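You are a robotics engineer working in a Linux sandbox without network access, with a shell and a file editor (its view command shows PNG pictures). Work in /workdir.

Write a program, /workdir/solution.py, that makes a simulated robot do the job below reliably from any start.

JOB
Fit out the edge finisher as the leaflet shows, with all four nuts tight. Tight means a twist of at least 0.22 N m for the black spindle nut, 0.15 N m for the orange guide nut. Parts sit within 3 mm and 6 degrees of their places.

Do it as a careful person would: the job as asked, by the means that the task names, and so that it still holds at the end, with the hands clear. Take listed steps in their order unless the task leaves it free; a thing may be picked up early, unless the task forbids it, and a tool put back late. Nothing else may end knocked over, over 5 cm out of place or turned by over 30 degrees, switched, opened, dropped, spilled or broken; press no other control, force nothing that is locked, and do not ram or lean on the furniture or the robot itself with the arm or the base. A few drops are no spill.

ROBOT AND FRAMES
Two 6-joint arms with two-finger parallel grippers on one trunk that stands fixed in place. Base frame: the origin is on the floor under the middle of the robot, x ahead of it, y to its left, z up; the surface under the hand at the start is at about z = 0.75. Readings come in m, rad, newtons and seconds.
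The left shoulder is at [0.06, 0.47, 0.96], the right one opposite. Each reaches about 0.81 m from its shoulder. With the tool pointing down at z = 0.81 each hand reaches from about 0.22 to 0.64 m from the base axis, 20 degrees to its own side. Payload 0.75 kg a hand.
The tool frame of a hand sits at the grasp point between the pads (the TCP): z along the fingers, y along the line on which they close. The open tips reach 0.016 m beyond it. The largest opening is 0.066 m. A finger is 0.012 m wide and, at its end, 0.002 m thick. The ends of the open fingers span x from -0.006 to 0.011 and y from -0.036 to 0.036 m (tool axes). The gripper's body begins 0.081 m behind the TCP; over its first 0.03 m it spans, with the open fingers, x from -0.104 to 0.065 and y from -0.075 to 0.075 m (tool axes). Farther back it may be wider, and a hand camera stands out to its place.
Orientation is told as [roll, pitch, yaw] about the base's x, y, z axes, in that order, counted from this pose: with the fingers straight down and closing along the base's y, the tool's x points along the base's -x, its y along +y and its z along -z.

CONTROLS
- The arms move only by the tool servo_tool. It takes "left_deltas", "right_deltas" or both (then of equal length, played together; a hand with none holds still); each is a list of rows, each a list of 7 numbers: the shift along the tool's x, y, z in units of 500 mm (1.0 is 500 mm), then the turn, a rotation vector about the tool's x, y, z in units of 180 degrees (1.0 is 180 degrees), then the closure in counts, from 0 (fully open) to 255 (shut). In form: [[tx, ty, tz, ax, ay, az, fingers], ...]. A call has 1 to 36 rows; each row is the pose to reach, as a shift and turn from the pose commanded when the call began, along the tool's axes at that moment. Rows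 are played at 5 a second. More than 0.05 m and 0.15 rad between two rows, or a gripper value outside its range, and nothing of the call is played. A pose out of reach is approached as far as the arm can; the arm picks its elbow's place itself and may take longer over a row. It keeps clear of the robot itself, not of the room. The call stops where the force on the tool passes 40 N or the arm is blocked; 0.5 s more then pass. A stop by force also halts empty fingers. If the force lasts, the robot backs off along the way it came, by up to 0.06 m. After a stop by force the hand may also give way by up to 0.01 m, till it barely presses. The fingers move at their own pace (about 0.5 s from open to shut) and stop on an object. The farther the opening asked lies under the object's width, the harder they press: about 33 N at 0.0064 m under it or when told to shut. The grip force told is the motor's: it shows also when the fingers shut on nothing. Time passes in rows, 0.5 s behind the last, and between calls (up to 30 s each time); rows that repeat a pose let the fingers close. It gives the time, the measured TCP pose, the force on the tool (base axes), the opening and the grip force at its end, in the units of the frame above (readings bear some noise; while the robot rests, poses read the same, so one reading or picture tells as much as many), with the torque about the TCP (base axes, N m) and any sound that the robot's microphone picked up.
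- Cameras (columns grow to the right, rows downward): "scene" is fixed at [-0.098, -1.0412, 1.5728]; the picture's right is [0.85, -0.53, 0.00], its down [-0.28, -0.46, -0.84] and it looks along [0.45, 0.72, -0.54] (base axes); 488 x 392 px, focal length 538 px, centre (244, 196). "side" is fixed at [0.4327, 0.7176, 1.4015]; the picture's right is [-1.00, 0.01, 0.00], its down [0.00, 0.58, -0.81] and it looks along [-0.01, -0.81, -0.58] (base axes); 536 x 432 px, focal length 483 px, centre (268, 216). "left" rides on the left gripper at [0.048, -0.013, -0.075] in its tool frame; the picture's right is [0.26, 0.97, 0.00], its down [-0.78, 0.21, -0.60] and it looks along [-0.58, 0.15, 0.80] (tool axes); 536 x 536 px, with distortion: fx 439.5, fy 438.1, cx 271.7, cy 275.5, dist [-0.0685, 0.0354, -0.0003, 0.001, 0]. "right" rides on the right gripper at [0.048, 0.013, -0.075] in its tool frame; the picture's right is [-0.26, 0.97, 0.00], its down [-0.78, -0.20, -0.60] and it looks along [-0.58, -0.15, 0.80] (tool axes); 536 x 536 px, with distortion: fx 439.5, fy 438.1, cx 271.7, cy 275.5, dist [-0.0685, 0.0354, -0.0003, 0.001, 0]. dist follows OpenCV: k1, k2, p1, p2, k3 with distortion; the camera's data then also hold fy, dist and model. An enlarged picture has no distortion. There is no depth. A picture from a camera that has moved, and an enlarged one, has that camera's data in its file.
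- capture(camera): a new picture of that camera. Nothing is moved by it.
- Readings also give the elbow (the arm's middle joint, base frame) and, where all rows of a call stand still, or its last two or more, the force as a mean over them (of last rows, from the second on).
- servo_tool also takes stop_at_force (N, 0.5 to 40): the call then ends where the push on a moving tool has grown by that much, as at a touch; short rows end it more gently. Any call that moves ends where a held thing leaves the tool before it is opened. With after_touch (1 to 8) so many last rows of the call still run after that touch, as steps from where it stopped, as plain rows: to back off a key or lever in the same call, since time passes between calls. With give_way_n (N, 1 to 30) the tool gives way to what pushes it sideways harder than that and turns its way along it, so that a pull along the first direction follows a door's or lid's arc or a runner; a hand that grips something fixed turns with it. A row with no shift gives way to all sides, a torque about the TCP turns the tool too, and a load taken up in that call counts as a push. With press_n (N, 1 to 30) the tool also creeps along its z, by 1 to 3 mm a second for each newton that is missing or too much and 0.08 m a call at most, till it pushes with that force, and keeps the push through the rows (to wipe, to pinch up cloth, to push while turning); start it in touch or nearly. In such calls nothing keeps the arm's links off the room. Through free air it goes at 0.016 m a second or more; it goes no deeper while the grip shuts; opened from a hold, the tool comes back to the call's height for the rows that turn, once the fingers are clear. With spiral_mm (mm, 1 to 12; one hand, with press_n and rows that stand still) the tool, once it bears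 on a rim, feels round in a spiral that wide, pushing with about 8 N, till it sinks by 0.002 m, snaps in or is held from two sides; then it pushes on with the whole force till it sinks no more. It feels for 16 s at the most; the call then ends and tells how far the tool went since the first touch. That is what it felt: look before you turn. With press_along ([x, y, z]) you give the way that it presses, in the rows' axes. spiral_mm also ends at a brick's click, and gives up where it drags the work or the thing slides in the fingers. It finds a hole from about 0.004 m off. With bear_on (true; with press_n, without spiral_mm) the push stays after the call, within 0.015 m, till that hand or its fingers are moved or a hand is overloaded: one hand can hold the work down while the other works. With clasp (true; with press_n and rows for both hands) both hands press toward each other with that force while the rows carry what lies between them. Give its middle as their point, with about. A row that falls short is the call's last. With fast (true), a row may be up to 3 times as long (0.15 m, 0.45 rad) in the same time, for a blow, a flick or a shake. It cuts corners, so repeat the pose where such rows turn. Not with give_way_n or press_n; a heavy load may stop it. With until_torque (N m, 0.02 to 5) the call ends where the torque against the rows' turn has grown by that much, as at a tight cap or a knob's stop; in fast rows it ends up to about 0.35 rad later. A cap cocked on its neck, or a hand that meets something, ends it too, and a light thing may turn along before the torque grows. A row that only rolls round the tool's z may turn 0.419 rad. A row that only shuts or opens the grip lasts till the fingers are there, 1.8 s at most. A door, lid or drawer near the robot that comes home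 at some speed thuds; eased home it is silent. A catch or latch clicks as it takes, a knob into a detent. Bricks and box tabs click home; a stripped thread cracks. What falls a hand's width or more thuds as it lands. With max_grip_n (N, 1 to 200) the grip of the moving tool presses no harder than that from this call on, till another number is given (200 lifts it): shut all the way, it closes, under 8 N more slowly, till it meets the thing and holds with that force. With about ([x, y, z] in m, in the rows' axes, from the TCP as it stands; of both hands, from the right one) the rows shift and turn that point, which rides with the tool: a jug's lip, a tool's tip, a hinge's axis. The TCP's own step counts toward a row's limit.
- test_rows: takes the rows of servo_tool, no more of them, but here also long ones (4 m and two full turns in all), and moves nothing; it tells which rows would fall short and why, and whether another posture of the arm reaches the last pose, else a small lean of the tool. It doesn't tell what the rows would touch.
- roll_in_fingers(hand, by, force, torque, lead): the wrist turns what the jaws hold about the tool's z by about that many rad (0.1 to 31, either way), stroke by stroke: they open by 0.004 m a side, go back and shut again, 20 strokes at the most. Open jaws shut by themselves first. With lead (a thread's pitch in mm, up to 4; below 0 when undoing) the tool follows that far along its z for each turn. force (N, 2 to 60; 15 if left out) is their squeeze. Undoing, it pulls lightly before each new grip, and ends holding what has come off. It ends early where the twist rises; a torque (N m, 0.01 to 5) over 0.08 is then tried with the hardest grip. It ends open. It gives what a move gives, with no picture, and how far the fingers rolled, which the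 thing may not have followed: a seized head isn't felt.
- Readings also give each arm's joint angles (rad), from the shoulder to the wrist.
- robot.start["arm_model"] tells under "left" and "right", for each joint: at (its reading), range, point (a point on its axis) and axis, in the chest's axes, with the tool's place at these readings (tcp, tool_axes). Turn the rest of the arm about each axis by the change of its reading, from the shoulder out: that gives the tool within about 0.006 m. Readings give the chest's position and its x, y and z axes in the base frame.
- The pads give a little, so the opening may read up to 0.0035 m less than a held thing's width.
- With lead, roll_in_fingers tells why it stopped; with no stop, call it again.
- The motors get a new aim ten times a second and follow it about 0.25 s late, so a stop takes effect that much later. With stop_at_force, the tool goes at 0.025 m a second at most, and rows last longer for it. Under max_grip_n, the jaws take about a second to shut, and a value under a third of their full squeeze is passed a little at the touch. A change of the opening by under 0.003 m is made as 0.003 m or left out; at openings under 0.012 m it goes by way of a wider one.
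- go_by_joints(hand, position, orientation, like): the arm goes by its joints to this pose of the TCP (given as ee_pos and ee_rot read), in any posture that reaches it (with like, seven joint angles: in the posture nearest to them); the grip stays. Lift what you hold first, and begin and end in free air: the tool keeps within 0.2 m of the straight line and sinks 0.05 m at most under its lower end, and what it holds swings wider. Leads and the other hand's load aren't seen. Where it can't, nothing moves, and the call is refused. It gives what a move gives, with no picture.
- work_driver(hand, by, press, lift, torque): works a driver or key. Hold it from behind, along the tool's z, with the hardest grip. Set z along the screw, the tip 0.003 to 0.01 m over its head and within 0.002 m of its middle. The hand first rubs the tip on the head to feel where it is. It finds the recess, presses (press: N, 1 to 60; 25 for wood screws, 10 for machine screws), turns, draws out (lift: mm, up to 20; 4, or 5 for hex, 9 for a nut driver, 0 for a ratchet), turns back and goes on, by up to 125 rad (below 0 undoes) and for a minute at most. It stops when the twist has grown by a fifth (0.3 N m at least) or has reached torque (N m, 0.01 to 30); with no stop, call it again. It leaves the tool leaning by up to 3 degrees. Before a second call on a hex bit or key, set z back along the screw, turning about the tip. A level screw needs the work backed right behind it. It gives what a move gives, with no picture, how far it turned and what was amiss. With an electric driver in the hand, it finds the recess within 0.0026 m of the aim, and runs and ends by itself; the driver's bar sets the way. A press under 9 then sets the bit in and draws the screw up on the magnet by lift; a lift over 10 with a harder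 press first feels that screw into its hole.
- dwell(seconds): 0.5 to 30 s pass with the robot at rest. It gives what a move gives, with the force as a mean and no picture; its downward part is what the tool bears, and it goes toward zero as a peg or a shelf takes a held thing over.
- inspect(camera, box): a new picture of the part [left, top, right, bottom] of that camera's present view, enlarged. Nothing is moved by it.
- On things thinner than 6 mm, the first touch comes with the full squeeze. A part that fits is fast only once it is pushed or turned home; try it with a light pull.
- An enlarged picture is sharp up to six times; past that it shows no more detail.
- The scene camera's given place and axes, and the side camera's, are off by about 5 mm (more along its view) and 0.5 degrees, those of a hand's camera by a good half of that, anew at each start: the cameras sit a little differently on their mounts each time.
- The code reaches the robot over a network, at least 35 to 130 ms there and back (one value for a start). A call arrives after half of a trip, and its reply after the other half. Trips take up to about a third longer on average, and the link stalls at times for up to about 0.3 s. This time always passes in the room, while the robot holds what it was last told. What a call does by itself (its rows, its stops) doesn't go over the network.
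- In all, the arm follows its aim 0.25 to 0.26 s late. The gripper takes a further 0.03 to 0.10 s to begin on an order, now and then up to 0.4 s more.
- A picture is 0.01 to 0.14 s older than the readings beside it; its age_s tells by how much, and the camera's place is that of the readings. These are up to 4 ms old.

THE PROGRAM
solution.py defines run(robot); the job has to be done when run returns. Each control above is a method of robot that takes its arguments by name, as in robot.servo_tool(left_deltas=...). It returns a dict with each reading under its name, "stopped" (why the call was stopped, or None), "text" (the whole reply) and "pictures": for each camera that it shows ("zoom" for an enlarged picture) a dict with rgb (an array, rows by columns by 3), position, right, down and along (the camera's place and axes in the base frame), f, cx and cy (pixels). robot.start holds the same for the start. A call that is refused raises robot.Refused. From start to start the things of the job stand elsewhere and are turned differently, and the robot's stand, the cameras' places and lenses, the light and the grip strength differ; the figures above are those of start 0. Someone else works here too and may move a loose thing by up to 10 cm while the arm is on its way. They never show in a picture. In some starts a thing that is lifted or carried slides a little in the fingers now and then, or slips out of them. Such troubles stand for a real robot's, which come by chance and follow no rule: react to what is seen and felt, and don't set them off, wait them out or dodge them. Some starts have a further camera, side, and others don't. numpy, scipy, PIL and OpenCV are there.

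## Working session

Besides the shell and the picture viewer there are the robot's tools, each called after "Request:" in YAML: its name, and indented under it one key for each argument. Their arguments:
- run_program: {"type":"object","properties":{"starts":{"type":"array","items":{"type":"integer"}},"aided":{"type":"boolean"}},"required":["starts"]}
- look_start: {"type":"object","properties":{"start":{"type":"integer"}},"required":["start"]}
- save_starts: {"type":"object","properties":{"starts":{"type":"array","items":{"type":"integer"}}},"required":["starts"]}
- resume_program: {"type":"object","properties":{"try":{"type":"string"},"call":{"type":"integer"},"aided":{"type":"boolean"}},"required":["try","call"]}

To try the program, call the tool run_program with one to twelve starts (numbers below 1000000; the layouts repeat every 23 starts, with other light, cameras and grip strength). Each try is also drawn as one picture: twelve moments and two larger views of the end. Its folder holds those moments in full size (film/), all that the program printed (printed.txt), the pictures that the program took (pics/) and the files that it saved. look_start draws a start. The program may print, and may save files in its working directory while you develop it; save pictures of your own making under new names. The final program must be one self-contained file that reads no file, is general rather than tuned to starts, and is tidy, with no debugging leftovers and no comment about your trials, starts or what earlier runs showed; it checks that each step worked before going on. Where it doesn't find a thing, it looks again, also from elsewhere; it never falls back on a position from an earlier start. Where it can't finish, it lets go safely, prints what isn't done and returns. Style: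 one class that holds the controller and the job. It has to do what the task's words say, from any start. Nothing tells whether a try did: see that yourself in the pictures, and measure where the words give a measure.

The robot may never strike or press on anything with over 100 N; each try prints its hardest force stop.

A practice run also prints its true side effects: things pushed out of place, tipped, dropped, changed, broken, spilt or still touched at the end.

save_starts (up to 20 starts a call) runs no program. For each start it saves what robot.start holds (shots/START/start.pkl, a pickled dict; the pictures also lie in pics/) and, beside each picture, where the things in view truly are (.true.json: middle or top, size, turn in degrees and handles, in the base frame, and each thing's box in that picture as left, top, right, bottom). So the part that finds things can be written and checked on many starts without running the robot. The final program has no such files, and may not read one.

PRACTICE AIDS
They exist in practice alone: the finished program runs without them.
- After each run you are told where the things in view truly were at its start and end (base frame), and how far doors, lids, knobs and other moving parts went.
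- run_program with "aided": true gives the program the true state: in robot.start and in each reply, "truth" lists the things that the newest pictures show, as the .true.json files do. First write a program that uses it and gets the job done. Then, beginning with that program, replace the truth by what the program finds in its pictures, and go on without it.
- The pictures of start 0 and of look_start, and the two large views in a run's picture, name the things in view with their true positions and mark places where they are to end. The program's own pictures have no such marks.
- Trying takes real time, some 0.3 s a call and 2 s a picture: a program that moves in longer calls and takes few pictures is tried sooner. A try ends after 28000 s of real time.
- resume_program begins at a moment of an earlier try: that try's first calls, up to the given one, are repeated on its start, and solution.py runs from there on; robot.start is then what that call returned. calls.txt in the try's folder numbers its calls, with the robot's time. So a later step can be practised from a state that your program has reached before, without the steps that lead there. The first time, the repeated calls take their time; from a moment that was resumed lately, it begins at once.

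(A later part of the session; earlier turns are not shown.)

```bash
cd /workdir; wc -l src/*; cat src/00_head.py src/10_arm.py
```

```text
  276 src/00_head.py
  230 src/10_arm.py
  347 src/20_fit.py
   46 src/30_parts.py
  154 src/35_survey.py
  123 src/40_room.py
   88 src/45_plan.py
  243 src/50_hands.py
   76 src/60_job.py
 1583 total
"""Fit out the edge finisher as its leaflet shows.

Lengths are in mm, angles in rad. Poses are 4 x 4 matrices. "World" is the robot's base frame as the
hand cameras see it. A hand's pose is that of its tip frame: the tool's axes, midway between the
ends of the fingers.
"""
from collections import namedtuple
from types import SimpleNamespace

import cv2
import numpy as np
from scipy.spatial.transform import Rotation

HANDS = ("left", "right")
JOINTS = [0, 1, 3, 4, 5, 6]            # the entries of a joint reading that move
UP = np.array([0.0, 0.0, 1.0])
TOOL_DOWN = np.diag([-1.0, 1.0, -1.0])
TABLE = 750.0
WRIST = 200.0                          # from the wrist's centre to the tool's grasp point
REACH = 600.0                          # farthest the wrist's centre is sent from the shoulder
TRUNK = 143.0                          # a hand stays ahead of this x
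LOOKOUT_HEIGHT = 1035.0
OPEN = 66.0
TIP = np.array([3.5, 0.0, 16.0])       # the ends of the fingers in the tool frame

# The machine's frame: in the middle of its top plate, x toward its back, y to the left.
PLATE_HEIGHT = 52.0
PLATE = (81.4, 126.6)
BODY = (85.0, 130.0)
POSTS = {                              # x, y, radius, height
    "short spindle": (12.2, 50.0, 5.0, 74.0),
    "long spindle": (12.2, -50.0, 5.0, 94.0),
    "left stud": (-59.8, 95.0, 3.0, 25.6),
    "right stud": (-59.8, -95.0, 3.0, 25.6),
}
ROUND_SOCKET = (58.2, 103.0, 21.7, 13.5)
SQUARE_SOCKET = (60.1, -106.0, 14.7, 16.0)
SITES = {**POSTS, "round socket": ROUND_SOCKET, "square socket": SQUARE_SOCKET, "studs": (-59.8, 0.0, 3.0, 25.6)}
SWITCH = (-89.0, -98.0, 7.0, 17.0, -12.0)      # x, y, half sizes and top of the room that the fingers leave it
PITCH = {"black nut": 1.5, "orange nut": 1.0}
TIGHT = {"black nut": 0.22, "orange nut": 0.15}    # N m
WRIST_FRICTION = 0.06                  # N m; it shows in the readings of the twist

# A part's frame lies in the middle of its underside. Its radius is half its width if it is not round.
# The face of its top ends in a bevel that drops to the rim; the mouth is the radius of its hole at the top.
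Shape = namedtuple("Shape", "radius height face rim drop mouth")
PARTS = {
    "collar": Shape(16.0, 9.0, 15.2, 16.0, 0.85, 6.25),
    "drum": Shape(21.4, 42.0, 20.45, 21.38, 1.05, 6.25),
    "burnisher": Shape(23.8, 32.0, 23.0, 24.0, 1.2, 6.25),
    "spacer": Shape(11.0, 12.0, 10.2, 11.0, 0.85, 6.25),
    "felt": Shape(27.0, 18.0, 25.0, 27.0, 2.0, 6.25),
    "black nut": Shape(17.0, 16.0, 16.05, 0.0, 0.0, 5.95),
    "orange nut": Shape(12.5, 16.0, 11.5, 0.0, 0.0, 3.95),
    "jar": Shape(16.5, 40.0, 16.0, 17.0, 1.15, 0.0),
    "wax": Shape(10.0, 55.0, 9.65, 0.0, 0.5, 0.0),
    "guide": Shape(12.0, 12.0, 12.0, 0.0, 0.1, 4.0),
}
GUIDE_HALF_LENGTH = 110.0
GUIDE_HOLE = 95.0
GRIPS = {                              # how far above a part's underside the fingers may end, the best first
    "collar": (2.5,), "drum": (17.0, 26.0, 34.0), "burnisher": (13.0, 24.0), "spacer": (3.5,), "felt": (6.0, 10.0),
    "black nut": (5.0, 9.0), "orange nut": (5.0, 9.0), "jar": (21.0, 32.0), "wax": (29.0, 43.0), "guide": (3.5,),
}
FULL_GRIP = 200.0                      # N, as a limit on the squeeze
SQUEEZE = {"felt": 7.0}                # the limit for what is soft
LEANS = (0.0, 0.1, 0.2, 0.3, 0.4, 0.5, 0.6, -0.15, -0.3)
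SLACK = 4.0                            # the least gap between an open finger and a part
RELAY_COST = 5.0                       # of setting a part down on the way, beside the costs of the grasps

# Colours, counted from that of the table's wood: ranges of log brightness, log red / green, log green / blue.
WOOD = ((-0.9, 0.35), (-0.05, 0.05), (-0.09, 0.09))
BENCH = ((-0.5, 0.15), (-0.24, -0.19), (-0.36, -0.3))
DARK = ((-1.3, -0.4), (-0.22, -0.13), (-0.35, -0.24))
CREAM = ((0.15, 0.7), (-0.2, -0.11), (-0.28, -0.17))
YELLOW = ((-0.7, 0.6), (-0.1, 0.1), (0.2, 0.6))
TINTS = {
    "collar": ((-0.3, 1.0), (-0.24, -0.13), (-0.37, -0.24)),
    "drum": DARK,
    "burnisher": ((-1.1, -0.1), (-0.08, 0.35), (-0.3, -0.09)),
    "spacer": YELLOW,
    "felt": CREAM,
    "black nut": DARK,
    "orange nut": ((-0.6, 0.2), (0.2, 0.5), (0.1, 0.9)),
    "jar": ((-0.7, 0.2), (-0.8, -0.33), (-1.0, -0.52)),
    "wax": YELLOW,
    "guide": CREAM,
}

# The job: each part with its place in the machine's frame, in the leaflet's order.
Step = namedtuple("Step", "kind site seat")
STEPS = [
    Step("jar", "round socket", 0.0), Step("wax", "square socket", 0.0),
    Step("collar", "short spindle", 0.0), Step("collar", "long spindle", 0.0),
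    Step("drum", "short spindle", 9.0), Step("burnisher", "long spindle", 9.0),
    Step("spacer", "long spindle", 41.0),
    Step("felt", "long spindle", 53.0),
    Step("collar", "short spindle", 51.0), Step("collar", "long spindle", 71.0),
    Step("black nut", "short spindle", 60.0), Step("black nut", "long spindle", 80.0),
    Step("guide", "studs", 0.0),
    Step("orange nut", "left stud", 12.0), Step("orange nut", "right stud", 12.0),
]

ATTEMPTS = 2                           # at each step
MAP = (380, 480)                       # half the size of the maps of the table, which lie in the machine's frame


class Setback(Exception):
    """A step did not work out."""


# ---------------------------------------------------------------------------------------- geometry

def turn(vector):
    return cv2.Rodrigues(np.asarray(vector, float).reshape(3))[0]


def turn_vector(rotation):
    return Rotation.from_matrix(rotation).as_rotvec()


def pose(rotation=None, position=(0, 0, 0)):
    result = np.eye(4)
    result[:3, 3] = position
    if rotation is not None:
        result[:3, :3] = rotation
    return result


def inverse(p):
    return pose(p[:3, :3].T, -p[:3, :3].T @ p[:3, 3])


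def apply(p, points):
    return np.asarray(points, float) @ p[:3, :3].T + p[:3, 3]


def shifted(p, shift):
    return pose(p[:3, :3], p[:3, 3] + shift)


def nudge(step):
    """The pose of a small shift and turn, given as six numbers."""
    return pose(turn(step[3:]), step[:3])


def difference(a, b):
    """The shift and turn from a to b, in a's axes."""
    relative = inverse(a) @ b
    return np.r_[relative[:3, 3], turn_vector(relative[:3, :3])]


def between(a, b, share):
    return a @ nudge(difference(a, b) * share)


def steps_between(a, b, shift, angle):
    """How many steps of this size at most lead from one pose to another."""
    step = difference(a, b)
    return int(max(np.linalg.norm(step[:3]) / shift, np.linalg.norm(step[3:]) / angle)) + 1


def attitude(yaw, lean):
    """Fingers closing level, leaning from straight down toward the direction yaw."""
    return turn(UP * yaw) @ turn([0, -lean, 0]) @ TOOL_DOWN


def wrap(angle, period=2 * np.pi):
    return (angle + period / 2) % period - period / 2


def levelled(p, z):
    """The same place and heading, upright and at this height."""
    return pose(turn(UP * heading(p[:, 0])), (p[0, 3], p[1, 3], z))


def heading(vector):
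    return float(np.arctan2(vector[1], vector[0]))


def along(angle):
    return np.array([np.cos(angle), np.sin(angle), 0.0])


def lattice(extent, step):
    """Points that fill a box of these half sizes round the origin."""
    axes = [np.arange(-round(half / step), round(half / step) + 1) * step for half in extent]
    return np.stack(np.meshgrid(*axes, indexing="ij"), -1).reshape(-1, len(axes))


def segment(a, b, count):
    """Points on a straight edge, with its direction."""
    a, b = np.asarray(a, float), np.asarray(b, float)
    share = (np.arange(count) + 0.5) / count
    return a + share[:, None] * (b - a), np.tile((b - a) / np.linalg.norm(b - a), (count, 1))


def arc(centre, radius, z, start, end, count):
    """Points on a level arc, with its direction."""
    angle = start + (np.arange(count) + 0.5) / count * (end - start)
    cos, sin = np.cos(angle), np.sin(angle)
    points = np.stack([centre[0] + radius * cos, centre[1] + radius * sin, np.full(count, z)], 1)
    return points, np.stack([-sin, cos, np.zeros(count)], 1)


def cylinder_outline(eye, centre, radius, low, high, count):
    """The near foot, a side, the far rim and the other side of an upright cylinder."""
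    offset = eye[:2] - centre[:2]
    middle = heading(offset)
    half = np.arccos(min(radius / max(np.linalg.norm(offset), 1e-6), 0.999))
    first, second = (np.asarray(centre[:2]) + radius * along(middle + s * half)[:2] for s in (1, -1))
    side = max(2, int((high - low) / 4))
    return [arc(centre, radius, low, middle - half, middle + half, count),
            segment([*first, low], [*first, high], side),
            arc(centre, radius, high, middle + half, middle - half + 2 * np.pi, count),
            segment([*second, high], [*second, low], side)]


def box_outline(eye, centre, half, low, high, spacing):
    """The outline of an upright box, and the near edges of its top."""
    corners = [np.asarray(centre[:2]) + np.multiply(half, s) for s in ((1, -1), (1, 1), (-1, 1), (-1, -1))]
    facing = [(eye[:2] - c) @ along(i * np.pi / 2)[:2] > 0 for i, c in enumerate(corners)]
    outline, creases = [], []
    for i, a in enumerate(corners):
        b = corners[(i + 1) % 4]
        count = max(2, int(np.linalg.norm(b - a) / spacing))
        z, following = (low if facing[k % 4] else high for k in (i, i + 1))
        outline.append(segment([*a, z], [*b, z], count))
        if facing[i]:
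            creases.append(segment([*a, high], [*b, high], count))
        if following != z:
            outline.append(segment([*b, z], [*b, following], max(2, int((high - low) / spacing))))
    return outline, creases


def gather(edges):
    """Join (edge, polarity) pairs. Polarity: 1 lighter inside, -1 darker inside, 0 any contrast."""
    return (np.vstack([e[0] for e, _ in edges]), np.vstack([e[1] for e, _ in edges]),
            np.concatenate([np.full(len(e[0]), p) for e, p in edges]))


def hidden(points, eye, centre, radius, low, high):
    """Which points an upright cylinder hides from the eye."""
    rays = eye - points
    rise = np.where(np.abs(rays[:, 2]) < 1e-6, 1e-6, rays[:, 2])
    first, last = (np.clip((z - points[:, 2]) / rise, 0, 1) for z in (low, high))
    nearest = ((np.asarray(centre[:2]) - points[:, :2]) * rays[:, :2]).sum(1) / ((rays[:, :2] ** 2).sum(1) + 1e-9)
    nearest = np.clip(nearest, first, last)
    gap = np.linalg.norm(points[:, :2] + nearest[:, None] * rays[:, :2] - centre[:2], axis=1)
    return (gap < radius) & (last > first)


def behind_machine(points, eye):
    """Which points the machine's body hides from the eye."""
    rays = eye - points
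    rays[np.abs(rays) < 1e-6] = 1e-6
    low, high = ((corner - points) / rays for corner in ((-BODY[0], -BODY[1], -PLATE_HEIGHT), (*BODY, 0)))
    return np.maximum(np.minimum(low, high).max(-1), 0) < np.maximum(low, high).min(-1)


def disc(radius):
    return cv2.getStructuringElement(cv2.MORPH_ELLIPSE, (2 * radius + 1, 2 * radius + 1))


def agreement(tints, ranges):
    """How well colours lie within these ranges, from 0 to 1."""
    low, high = np.transpose(ranges).astype("f4")
    excess = np.maximum(low - tints, tints - high) / np.float32([0.15, 0.04, 0.05])
    return np.clip(1 - excess.max(-1), 0, 1)


def sample(image, pixels):
    return cv2.remap(image, pixels[..., 0].astype("f4"), pixels[..., 1].astype("f4"), cv2.INTER_LINEAR,
                     borderMode=cv2.BORDER_REPLICATE)


class EdgeFinisherJob:
    """The controller of both arms and the job that they do."""

    def __init__(self, robot):
        self.robot = robot
        self.reading = robot.start
        self.arm = {hand: self.describe_arm(hand) for hand in HANDS}
        self.machine = None
        self.sightings = []            # pictures of the machine, for the calibration
        self.fitted = []               # the parts that are on the machine
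        self.loose = []                # the parts that lie about
        self.clutter = np.full(np.multiply(MAP, 2) + 1, -PLATE_HEIGHT, "f4")     # the height of other things

    # ------------------------------------------------------------------------------------ kinematics

    def describe_arm(self, hand):
        model = self.robot.start["arm_model"][hand]
        chest = 1000 * np.array(self.robot.start["chest position"])
        axes = np.array(model["axis"])[JOINTS]
        points = 1000 * np.array(model["point"])[JOINTS] + chest
        tool = pose(Rotation.from_matrix(np.array(model["tool_axes"]).T).as_matrix(),
                    1000 * np.array(model["tcp"]) + chest)
        mount = inverse(tool) @ self.given_pose(self.robot.start["pictures"][hand])
        arm = SimpleNamespace(
            axes=axes / np.linalg.norm(axes, axis=1)[:, None], points=points, tool=tool,
            at=np.array(model["at"])[JOINTS], limits=np.array(model["range"])[JOINTS], shoulder=points[1],
            side=1 if hand == "left" else -1, mount=mount, tip=inverse(mount) @ pose(None, TIP),
            errors=np.zeros(17), lead=np.zeros(6), reviews=0, closure=0, held=None, parked=False)
        arm.aim = self.aim_for(arm, arm.at, arm.lead)
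        return arm

    @staticmethod
    def forward(arm, angles):
        """The tool's pose as the motors tell it, and the joints' axes and points on them."""
        moved, axes, points = np.eye(4), np.empty((6, 3)), np.empty((6, 3))
        for i in range(6):
            axes[i], points[i] = moved[:3, :3] @ arm.axes[i], apply(moved, arm.points[i])
            rotation = turn(arm.axes[i] * (angles[i] - arm.at[i]))
            moved = moved @ pose(rotation, arm.points[i] - rotation @ arm.points[i])
        return moved @ arm.tool, axes, points

    def jacobian(self, arm, angles):
        tool, axes, points = self.forward(arm, angles)
        return tool, np.vstack([np.cross(axes, tool[:3, 3] - points).T, axes.T])

    def solve(self, arm, target, angles):
        """The joint angles for a tool pose, nearest to the given ones."""
        scale = np.array([1, 1, 1, WRIST, WRIST, WRIST])
        for _ in range(40):
            tool, jacobian = self.jacobian(arm, angles)
            error = scale * np.r_[target[:3, 3] - tool[:3, 3], turn_vector(target[:3, :3] @ tool[:3, :3].T)]
            if np.abs(error).max() < 0.01:
                break
            jacobian = jacobian * scale[:, None]
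            step = np.linalg.solve(jacobian.T @ jacobian + np.eye(6), jacobian.T @ error)
            angles = angles + step * min(1.0, 0.3 / np.abs(step).max())
            angles[2] = max(angles[2], 0.25)
        return angles

    def read_tool(self, hand):
        rotation = Rotation.from_euler("xyz", self.reading[hand + "_ee_rot"]).as_matrix() @ TOOL_DOWN
        return pose(rotation, 1000 * np.array(self.reading[hand + "_ee_pos"]))

    def read_angles(self, hand):
        return self.solve(self.arm[hand], self.read_tool(hand), np.array(self.reading[hand + "_joint angles"])[JOINTS])

    def opening(self, hand):
        return 1000 * self.reading[hand + "_grip_width"]

    def deviation(self, arm, angles):
        """What turns a pose told by the motors into the true one: the base's shift and tilt, the joints' offsets."""
        _, axes, points = self.forward(arm, angles)
        result = pose(None, arm.errors[:3])
        for axis, point, error in zip([(1, 0, 0), (0, 1, 0), *axes], [points[0], points[0], *points], arm.errors[3:11]):
            rotation = turn(np.multiply(axis, error))
            result = result @ pose(rotation, point - rotation @ point)
        return result

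    def camera_pose(self, arm, tool, angles):
        return self.deviation(arm, angles) @ tool @ arm.mount @ nudge(arm.errors[11:])

    def tip_pose(self, hand):
        arm = self.arm[hand]
        return self.camera_pose(arm, self.read_tool(hand), self.read_angles(hand)) @ arm.tip

    def angles_for(self, arm, tip, angles):
        """The joint readings at which the fingers truly have this pose, or the nearest within reach."""
        tool = self.within_reach(arm, tip) @ self.tool_in_tip(arm)
        for _ in range(2):
            angles = self.solve(arm, inverse(self.deviation(arm, angles)) @ tool, angles)
        return angles

    @staticmethod
    def tool_in_tip(arm):
        return inverse(arm.mount @ nudge(arm.errors[11:]) @ arm.tip)

    def stretch(self, arm, tips):
        """From the shoulder to the wrist's centre, for one or many poses of the fingers."""
        wrist = self.tool_in_tip(arm) @ (0, 0, -WRIST, 1)
        return (tips @ wrist)[..., :3] - arm.shoulder - arm.errors[:3]

    @staticmethod
    def room_to_trunk(tips):
        hull = np.array([(x, y, z, 1) for x in (-108, 62) for y in (-75, 75) for z in (-97, -235)])
        return (tips[..., 0, :] @ hull.T).min(-1) - TRUNK

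    def within_reach(self, arm, tip):
        """The nearest pose of the fingers at this height that the arm can take."""
        wrist = self.stretch(arm, tip)
        room = np.sqrt(max(REACH ** 2 - wrist[2] ** 2, 1.0)) / np.linalg.norm(wrist[:2])
        tip = shifted(tip, np.r_[wrist[:2] * min(room - 1, 0), 0])
        return shifted(tip, (max(-self.room_to_trunk(tip), 0), 0, 0))

    # ---------------------------------------------------------------------------------------- motion

    def friction(self, arm, angles):
        """How far each joint's aim lies from it at rest, and the half width of its dead band."""
        stretch = np.linalg.norm((self.forward(arm, angles)[2][4] - arm.shoulder)[:2]) / 1000
        return (np.array([0, -0.058 * stretch, -0.006, 0, 0, 0]),
                np.array([0.0026, 0.006 + 0.029 * stretch, 0.0075, 0.002, 0.004, 0.003]))

    def aim_for(self, arm, angles, lead):
        """The aim at which the joints rest at these angles; lead tells where each is in its dead band, from -1 to 1."""
        sag, band = self.friction(arm, angles)
        return self.forward(arm, np.clip(angles + sag + band * lead, arm.limits[:, 0] + 0.05, arm.limits[:, 1] - 0.05))[0]

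    def call(self, name, **arguments):
        reply = getattr(self.robot, name)(**arguments)
        if "left_ee_pos" in reply:
            self.reading = reply
        return reply

    def play(self, hand, aims, **options):
        """Send a hand's aim through these poses and keep track of it. Tells why it was stopped, if it was."""
        arm = self.arm[hand]
        for first in range(0, len(aims), 36):
            steps = [difference(arm.aim, aim) for aim in aims[first:first + 36]]
            rows = [[*(step[:3] / 500).tolist(), *(step[3:] / np.pi).tolist(), arm.closure] for step in steps]
            stopped = self.call("servo_tool", **{hand + "_deltas": rows}, **options)["stopped"]
            if stopped:
                arm.lead, arm.reviews = np.zeros(6), 0
                arm.aim = self.aim_for(arm, self.read_angles(hand), arm.lead)
                return stopped
            arm.aim = arm.aim @ nudge(steps[-1])
        return None

    def follow(self, hand, tips, pace=40.0, free=True, **options):
        """Move the fingers through these poses, by pace per row, with the joints' friction allowed for."""
        arm = self.arm[hand]
        arm.parked = False
        angles, last, aims = self.read_angles(hand), self.tip_pose(hand), [arm.aim]
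        for tip in tips:
            count = steps_between(last, tip, pace, pace / 330)
            for k in range(count):
                following = self.angles_for(arm, between(last, tip, (k + 1) / count), angles)
                arm.lead, angles = np.clip(arm.lead + (following - angles) / 0.0015, -1, 1), following
                start, end = aims[-1], self.aim_for(arm, angles, arm.lead)
                rows = steps_between(start, end, 45, 0.135)
                aims += [between(start, end, (row + 1) / rows) for row in range(rows)]
            last = tip
        stopped = self.play(hand, aims[1:] + aims[-1:], **options)
        if free and not stopped:
            arm.reviews = min(arm.reviews + 1, 7)
            arm.aim = between(arm.aim, self.aim_for(arm, self.read_angles(hand), arm.lead), 1 / arm.reviews)
        return stopped

    def trim(self, hand, shift):
        """A small shift of the fingers, by the shift of the aim that comes nearest to it through the dead bands."""
        arm = self.arm[hand]
        angles = self.read_angles(hand)
        sag, band = self.friction(arm, angles)
        tool, jacobian = self.jacobian(arm, angles)
        motion = jacobian[:3] + np.cross(jacobian[3:].T, tool[:3, :3] @ TIP).T
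        response = np.linalg.inv(self.jacobian(arm, angles + sag + band * arm.lead)[1])[:, :3]
        best = np.asarray(shift, float)
        for size in ((6, 6, 14), (1.5, 1.5, 4), (0.3, 0.3, 1)):
            tries = best + lattice((1, 1, 1), 1 / 6) * size
            lead = band * arm.lead + tries @ response.T
            moved = (lead - np.clip(lead, -band, band)) @ motion.T
            best = tries[((((moved - shift) * (1, 1, 0.4)) ** 2).sum(1) + 0.002 * (tries ** 2).sum(1)).argmin()]
        if not self.play(hand, [shifted(arm.aim, best)] * 2):
            moved = (self.read_angles(hand) - angles) / band
            arm.lead = np.clip(arm.lead + response @ best / band - moved, -1, 1)
            arm.lead += (np.sign(moved) - arm.lead) * np.minimum(np.abs(moved), 1)

    def overtravel(self, hand):
        """How far the aim lies below the fingers beyond what sag and friction account for."""
        arm = self.arm[hand]
        angles = self.read_angles(hand)
        sag, band = self.friction(arm, angles)
        lag = self.solve(arm, arm.aim, angles) - angles - sag
        return -self.jacobian(arm, angles)[1][2] @ (lag - np.clip(lag, -band, band))

    def settle(self, hand, tip, point=(0, 0, 0), level=0.5, height=1.5, angle=0.02):
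        """Bring a point that rides with the fingers to where it is in the pose tip. Tells what is missing.

        Each move scatters by about a millimetre, so the limits widen as the attempts go on.
        """
        for attempt in range(24):
            now = self.tip_pose(hand)
            error, slack = apply(tip, point) - apply(now, point), 1 + (attempt / 9) ** 2
            askew = np.linalg.norm(difference(now, tip)[3:])
            if attempt < 3 and (askew > angle or np.linalg.norm(error[:2]) > 4 or abs(error[2]) > 5 + height):
                self.follow(hand, [tip], pace=10)
            elif np.linalg.norm(error[:2]) > level * slack or abs(error[2]) > height * slack ** 0.5:
                self.trim(hand, np.clip(0.85 * error, -4, 4))
            else:
                break
        return apply(tip, point) - apply(self.tip_pose(hand), point)

    def sink(self, hand, goal, point, push=10.0):
        """Lower a point that rides with the fingers straight down to the goal. Tells how far above it stays."""
        limit, sidesteps, left = max(self.overtravel(hand), 0) + push, 0, []
        for _ in range(40):
            error = goal - apply(self.tip_pose(hand), point)
            left += [] if sidesteps else [-error[2]]
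            if error[2] > -0.8 or self.overtravel(hand) > limit or (len(left) > 5 and left[-6] - left[-1] < 0.6):
                break
            sidesteps = sidesteps + 1 if np.linalg.norm(error[:2]) > 0.9 + 0.3 * sidesteps and sidesteps < 3 else 0
            self.trim(hand, np.r_[np.clip(0.85 * error[:2], -2, 2), 0 if sidesteps else max(error[2], -2.5)])
        return apply(self.tip_pose(hand), point)[2] - goal[2]

    def ask_opening(self, hand, width):
        """The fingers go to this opening during the next move."""
        self.arm[hand].closure = int(np.clip(round(255 * (1 - width / OPEN)), 0, 255))

    def set_opening(self, hand, width, **options):
        self.ask_opening(hand, width)
        self.play(hand, [self.arm[hand].aim] * 2, **options)
```

```bash
cd /workdir; cat src/50_hands.py src/60_job.py
```

```text
    # -------------------------------------------------------------------------------------- handling

    def measure(self, hand, kind, guess, spread, reach, depth=0.0):
        """Fit a part, at about this pose in the world, in a close picture. Tells its pose and how well it fits."""
        shape = PARTS[kind]
        guess = self.arm[hand].tip @ inverse(self.tip_pose(hand)) @ guess
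        if kind == "guide":
            view = self.look(hand)
        else:
            view = self.look_closely(hand, apply(guess, UP * 0.7 * shape.height), 1.2 * shape.radius + 0.3 * shape.height + reach)
        fit = self.fit_part(view, kind, guess, spread, reach, depth)
        return view.camera @ fit.pose, fit.share

    def lookout(self, hand, part, grasp):
        """Go to where the hand's camera has a part's top in view, if possible straight above this grasp."""
        arm, picture = self.arm[hand], self.robot.start["pictures"][hand]
        width = OPEN * (1 - arm.closure / 255)
        view = SimpleNamespace(picture=picture, rgb=picture["rgb"], hand=hand)
        view.blocked = self.finger_mask(view, width)
        near = self.machine @ part.place @ grasp
        top = apply(self.machine @ part.place, UP * PARTS[part.kind].height)
        ahead = heading(top - arm.shoulder)
        above = [shifted(near, UP * (top[2] + rise - near[2, 3])) for rise in (15, 30, 50, 80)]
        aside = [self.viewpoint(hand, top, ahead + swing, lean, top[2] + rise)
                 for rise in (50, 100, 160) for lean in (0, 0.25, 0.5) for swing in np.arange(-2.1, 2.2, 0.35)]
        best, relief = (-np.inf, None), self.relief()
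        for tips, detour in ((above, 0), (aside, 0.15)):
            tips = np.array([self.within_reach(arm, tip) for tip in tips])
            for tip in tips[self.clearance(relief, tips, self.hand_points(hand, width)) > 4]:
                camera = tip @ inverse(arm.tip)
                shows = self.showing(view, part, camera) * (2.5 if part.kind == "guide" else 1)
                score = min(shows, 0.7) - np.linalg.norm(camera[:3, 3] - top) / 1500 - detour
                best = max(best, (score, tip), key=lambda pair: pair[0])
            if best[0] > 0.45:
                break
        if best[1] is None:
            raise Setback(f"the {part.kind} cannot be looked at")
        self.travel(hand, best[1])
        self.call("dwell", seconds=0.5)

    def locate(self, hand, part, grasp):
        """Look closely at a loose part and correct its place. Tells by how much."""
        self.lookout(hand, part, grasp)
        found, share = self.measure(hand, part.kind, self.machine @ part.place, self.doubt(part.kind, 4), 7)
        if share < 0.4:
            raise Setback(f"the {part.kind} is no longer where it was")
        before, part.place = part.place, levelled(inverse(self.machine) @ found, part.place[2, 3])
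        return np.linalg.norm((part.place - before)[:2, 3])

    def lower_round(self, hand, part, grasp):
        """Bring the open fingers down round a part."""
        tip = self.machine @ part.place @ grasp
        above = shifted(tip, UP * max(PARTS[part.kind].height - grasp[2, 3] + 8, 13))
        self.travel(hand, above)
        self.settle(hand, above, level=1.2, height=3, angle=0.015)
        self.move(hand, [shifted(tip, UP * 2)], 5)
        error = self.settle(hand, tip, level=0.8, height=1.2, angle=0.05)
        if np.abs(error).max() > 3.5:
            raise Setback(f"the fingers do not get down round the {part.kind}")

    def rise(self, hand, by):
        self.move(hand, [shifted(self.tip_pose(hand), UP * by)], 8)

    def grips(self, hand, kind):
        return (-9 if kind in SQUEEZE else -5) < self.opening(hand) - 2 * PARTS[kind].radius < 2.5

    def pick_up(self, hand, part, grasp):
        arm = self.arm[hand]
        self.lower_round(hand, part, grasp)
        self.set_opening(hand, 0, max_grip_n=SQUEEZE.get(part.kind, FULL_GRIP))
        if not self.grips(hand, part.kind):
            self.set_opening(hand, 2 * (PARTS[part.kind].radius + SLACK))
            raise Setback(f"the fingers missed the {part.kind}")
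        arm.held = SimpleNamespace(kind=part.kind, pose=inverse(self.tip_pose(hand)) @ self.machine @ part.place)
        self.loose = [other for other in self.loose if other is not part]
        self.rise(hand, 25)
        self.check_hold(hand)

    def check_hold(self, hand):
        """Make sure that the hand still has its part, and see how that sits in the fingers."""
        held = self.arm[hand].held
        if not self.grips(hand, held.kind):
            raise Setback(f"the {held.kind} slipped out of the fingers")
        for reach, tilt in ((3, 0.02), (8, 0.1)):
            found, share = self.measure(hand, held.kind, self.tip_pose(hand) @ held.pose,
                                        [reach, reach, reach, 0.02, tilt, self.doubt(held.kind, 1)[5]], reach, reach - 1)
            if share > 0.45:
                held.pose = inverse(self.tip_pose(hand)) @ found
                return
        raise Setback(f"it does not show how the {held.kind} sits in the fingers")

    def held_place(self, hand):
        return inverse(self.machine) @ self.tip_pose(hand) @ self.arm[hand].held.pose

    def let_go(self, hand, width):
        """Open the fingers. Tells the part as it stands then."""
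        arm = self.arm[hand]
        part = SimpleNamespace(kind=arm.held.kind, place=self.held_place(hand))
        self.set_opening(hand, width)
        arm.held = None
        return part

    def set_down(self, way):
        """Put the held part on the table."""
        hand, held = way.hand, self.arm[way.hand].held
        goal = self.machine @ way.place
        self.travel(hand, shifted(goal, UP * 20) @ inverse(held.pose))
        self.check_hold(hand)
        self.settle(hand, shifted(goal, UP * 8) @ inverse(held.pose), held.pose[:3, 3], level=2, height=2)
        self.sink(hand, goal[:3, 3] - UP, held.pose[:3, 3], push=7)
        part = self.let_go(hand, way.width)
        part.place = levelled(part.place, way.place[2, 3])
        self.loose.append(part)
        self.rise(hand, PARTS[part.kind].height - way.grasp[2, 3] + 15)

    def sight_machine(self, hand):
        """The machine's pose as it shows from where the hand is now."""
        view = self.look(hand)
        fit = self.fit_edges(view, self.machine_edges, inverse(view.camera) @ self.machine, [0.5] * 3 + [0.001] * 3, 9)
        return view.camera @ fit.pose if fit.share > 0.5 and fit.support > 30 else self.machine

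    def insert(self, way, step):
        """Lower the held part onto its post or into its socket, and let it go there."""
        hand, held = way.hand, self.arm[way.hand].held
        top = SITES[step.site][3]
        self.travel(hand, self.machine @ levelled(way.place, top + 13) @ inverse(held.pose))
        for miss in ((0, 0), (0, 0), (1.5, 0), (-1.5, 0), (0, 1.5), (0, -1.5)):
            self.settle(hand, self.machine @ levelled(way.place, top + 8) @ inverse(held.pose), held.pose[:3, 3], level=1, height=2)
            self.check_hold(hand)
            mouth = self.sight_machine(hand) @ levelled(way.place, top) @ pose(None, (*miss, 0))
            self.settle(hand, shifted(mouth, UP * 3) @ inverse(held.pose), held.pose[:3, 3], level=0.45, height=1.2)
            depth, enough = (4.5, 1.8) if step.kind in PITCH else (7, 4)
            if depth - self.sink(hand, mouth[:3, 3] - UP * depth, held.pose[:3, 3]) > enough:
                break
            self.rise(hand, 8)
        else:
            raise Setback(f"the {step.kind} does not go on the {step.site}")
        if step.kind in PITCH:
            self.start_thread(hand)
        else:
            self.slide_down(hand, shifted(mouth, UP * (way.place[2, 3] + 1 - top))[:3, 3])
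        height = self.let_go(hand, way.width).place[2, 3]
        self.fitted.append(SimpleNamespace(kind=step.kind, way=way, place=levelled(way.place, height if step.kind in PITCH else step.seat)))
        self.rise(hand, PARTS[step.kind].height - way.grasp[2, 3] + 12)

    def slide_down(self, hand, goal):
        """Lower the held part along the post or the socket that guides it, with a stir wherever it catches."""
        arm = self.arm[hand]
        point = arm.held.pose[:3, 3]
        way = goal - apply(self.tip_pose(hand), point)
        if way[2] < -12:
            self.follow(hand, [shifted(self.tip_pose(hand), way + 5 * UP)], pace=6, free=False)
        for radius in (3, 5, 0):
            if self.sink(hand, goal, point, push=7) < 2.5 or not radius:
                break
            self.play(hand, [shifted(arm.aim, radius * along(angle)) for angle in np.arange(0, 12.5, 0.9)] + [arm.aim] * 2)

    def gauge(self, hand, part):
        """How far above its place a part on the machine stands, or None if it does not show there."""
        found, share = self.measure(hand, part.kind, self.machine @ part.place, [1, 1, 3, 0.005, 0.005, self.doubt(part.kind, 1)[5]], 3, 4)
        offset = (inverse(self.machine) @ found - part.place)[:3, 3]
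        return offset[2] if share > 0.42 and np.linalg.norm(offset[:2]) < 3 else None

    # ------------------------------------------------------------------------------------------ nuts

    def round_nut(self, place, grasp, yaws, lead=0.0):
        """The poses of the fingers as they go round a nut's axis, sinking by lead for each turn."""
        return np.array([self.machine @ pose(turn(UP * yaw), place[:3, 3] + UP * lead * (yaw - yaws[0]) / (2 * np.pi)) @ grasp
                         for yaw in yaws])

    def start_thread(self, hand):
        """Give the held nut its first turn, with a light push."""
        held, place = self.arm[hand].held, self.held_place(hand)
        tips = self.round_nut(shifted(place, -2 * UP), inverse(held.pose), heading(place[:, 0]) - np.arange(0.1, 2.4, 0.1))
        count = np.r_[np.isfinite(self.rate(hand, held.kind, tips, self.relief(), 0)[0]), False].argmin()
        if count:
            self.follow(hand, tips[:count], free=False, until_torque=0.2)

    def nut_yaw(self, way):
        """How far the fingers have gone round the nut."""
        middle = way.yaws.mean()
        return middle + wrap(heading((inverse(self.machine) @ self.tip_pose(way.hand) @ inverse(way.grasp))[:, 0]) - middle)

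    def regrip(self, way, nut, seat):
        """Open the fingers and take them back round the nut. Tells how far above its seat that still is."""
        hand = way.hand
        self.set_opening(hand, 2 * PARTS[nut.kind].radius + 12)
        back = self.round_nut(nut.place, way.grasp, np.r_[way.yaws[way.yaws > self.nut_yaw(way)][::-1], way.yaws[0]])
        self.move(hand, back, 40)
        self.settle(hand, back[-1], level=0.8, height=1.6, angle=0.03)
        above = self.gauge(hand, nut)
        if above is None:
            raise Setback(f"the {nut.kind} does not show on its thread")
        height = nut.place[2, 3] + above
        nut.place[2, 3] = max(nut.place[2, 3] + 0.7 * above, seat)
        return height - seat

    def grip_nut(self, hand, nut, force):
        self.set_opening(hand, 0, max_grip_n=force)
        if not self.grips(hand, nut.kind):
            raise Setback(f"the fingers missed the {nut.kind}")

    def stroke(self, way, nut, yaws):
        """Turn the gripped nut through these yaws. Tells how far the fingers have crept off it sideways."""
        tips = self.round_nut(nut.place, way.grasp, yaws, PITCH[nut.kind])
        self.follow(way.hand, tips[1:], free=False)
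        nut.place[2, 3] -= PITCH[nut.kind] * (yaws[0] - yaws[-1]) / (2 * np.pi)
        return abs(difference(tips[-1], self.tip_pose(way.hand))[0])

    def pull(self, way, nut, step):
        """Turn the gripped nut by steps until the fingers slip round it. Tells whether the twist has shown it tight."""
        yaw, tight = way.yaws[0], 0
        while yaw - step > way.yaws[-1] and tight < 3:
            crept = self.stroke(way, nut, [yaw, yaw - step])
            twist = -np.dot(self.reading[way.hand + "_torque"], self.read_tool(way.hand)[:3, 2])
            tight += twist > TIGHT[nut.kind] + WRIST_FRICTION
            yaw, step = yaw - step, 0.12 if twist > 2.5 * WRIST_FRICTION else step
            if crept > 4.5:
                break
        return tight > 0

    def tighten(self, step):
        """Run the nut down with a light grip, then pull it with the full one, which slips before a thread can strip."""
        nut, pitch = self.fitted[-1], PITCH[step.kind]
        way = self.plan_strokes(nut, step.seat)
        first, last = way.yaws[[0, -1]]
        self.ask_opening(way.hand, 2 * PARTS[nut.kind].radius + 12)
        self.lower_round(way.hand, SimpleNamespace(kind=nut.kind, place=pose(turn(UP * first), nut.place[:3, 3])), way.grasp)
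        tight = 0
        for _ in range(int(2 * np.pi * (nut.place[2, 3] - step.seat + 3) / pitch / (first - last)) + 12):
            gap = self.regrip(way, nut, step.seat)
            if gap > 1.5:
                self.grip_nut(way.hand, nut, 12)
                self.stroke(way, nut, way.yaws[way.yaws > first - 2 * np.pi * (gap - 1) / pitch])
            else:
                self.grip_nut(way.hand, nut, FULL_GRIP)
                tight += self.pull(way, nut, 0.12 if tight else 0.25)
                nut.place[2, 3] = max(nut.place[2, 3], step.seat)
            if tight == 3:
                self.set_opening(way.hand, 2 * PARTS[nut.kind].radius + 12)
                return self.rise(way.hand, 30)
        raise Setback(f"the {step.kind} on the {step.site} does not get tight")

    # ------------------------------------------------------------------------------------------- job

    def fit(self, step):
        """Bring the next part to its place, by way of the table if one grasp will not do."""
        for _ in range(6):
            plan = self.plan(step)
            hand, grasp = plan.source.hand, plan.source.grasp
            plan.part.place = plan.source.place
            self.ask_opening(hand, plan.source.width)
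            if self.locate(hand, plan.part, grasp) > 3:
                continue
            self.pick_up(hand, plan.part, grasp)
            if plan.final:
                return self.insert(plan.goal, step)
            self.set_down(plan.goal)
        raise Setback(f"the {step.kind} does not get to the {step.site}")

    def check_seat(self, step):
        """See that the part fitted last sits where it belongs."""
        part = self.fitted[-1]
        self.lookout(part.way.hand, part, part.way.grasp)
        above = self.gauge(part.way.hand, part)
        if above is None or above > 2.8:
            raise Setback(f"the {step.kind} does not sit at its place on the {step.site}")

    def put_aside(self, hand):
        """Set the held part down on a free spot of the table."""
        held, relief = self.arm[hand].held, self.relief()
        ways = [way for spot in self.free_spots(held.kind, relief)
                for way in self.berths(held.kind, spot, relief, grasps=[(inverse(held.pose), 0)]) if way.hand == hand]
        if not any(np.isfinite(way.cost) for way in ways):
            raise Setback(f"there is no room to set the {held.kind} down")
        self.set_down(min(ways, key=lambda way: way.cost))

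    def clear_hands(self):
        """Empty both hands and take them out of the way."""
        for hand, arm in self.arm.items():
            if arm.held and not self.grips(hand, arm.held.kind):
                arm.held = None
            if arm.held:
                self.put_aside(hand)
            elif self.reading[hand + "_grasp_force"] > 3:
                self.set_opening(hand, self.opening(hand) + 2 * SLACK)
        for hand, arm in self.arm.items():
            if not arm.parked:
                self.park(hand)

    def recover(self, index):
        """After a setback, look anew where the parts are, also the one that was thought to be fitted."""
        self.clear_hands()
        doubtful = self.fitted[index:]
        del self.fitted[index:]
        if STEPS[index].kind in self.survey():
            self.fitted += doubtful

    def do_step(self, index):
        step = STEPS[index]
        for attempt in range(ATTEMPTS):
            try:
                if attempt:
                    self.recover(index)
                if len(self.fitted) == index:
                    self.fit(step)
                return self.tighten(step) if step.kind in PITCH else self.check_seat(step)
            except Setback as setback:
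                print(f"Setback: {setback}.")
        raise Setback(f"the {step.kind} could not be fitted to the {step.site}")

    def get_ready(self):
        for hand in HANDS:
            self.park(hand)
        self.find_machine()
        for hand in HANDS:
            self.learn_arm(hand)
        self.survey()
```

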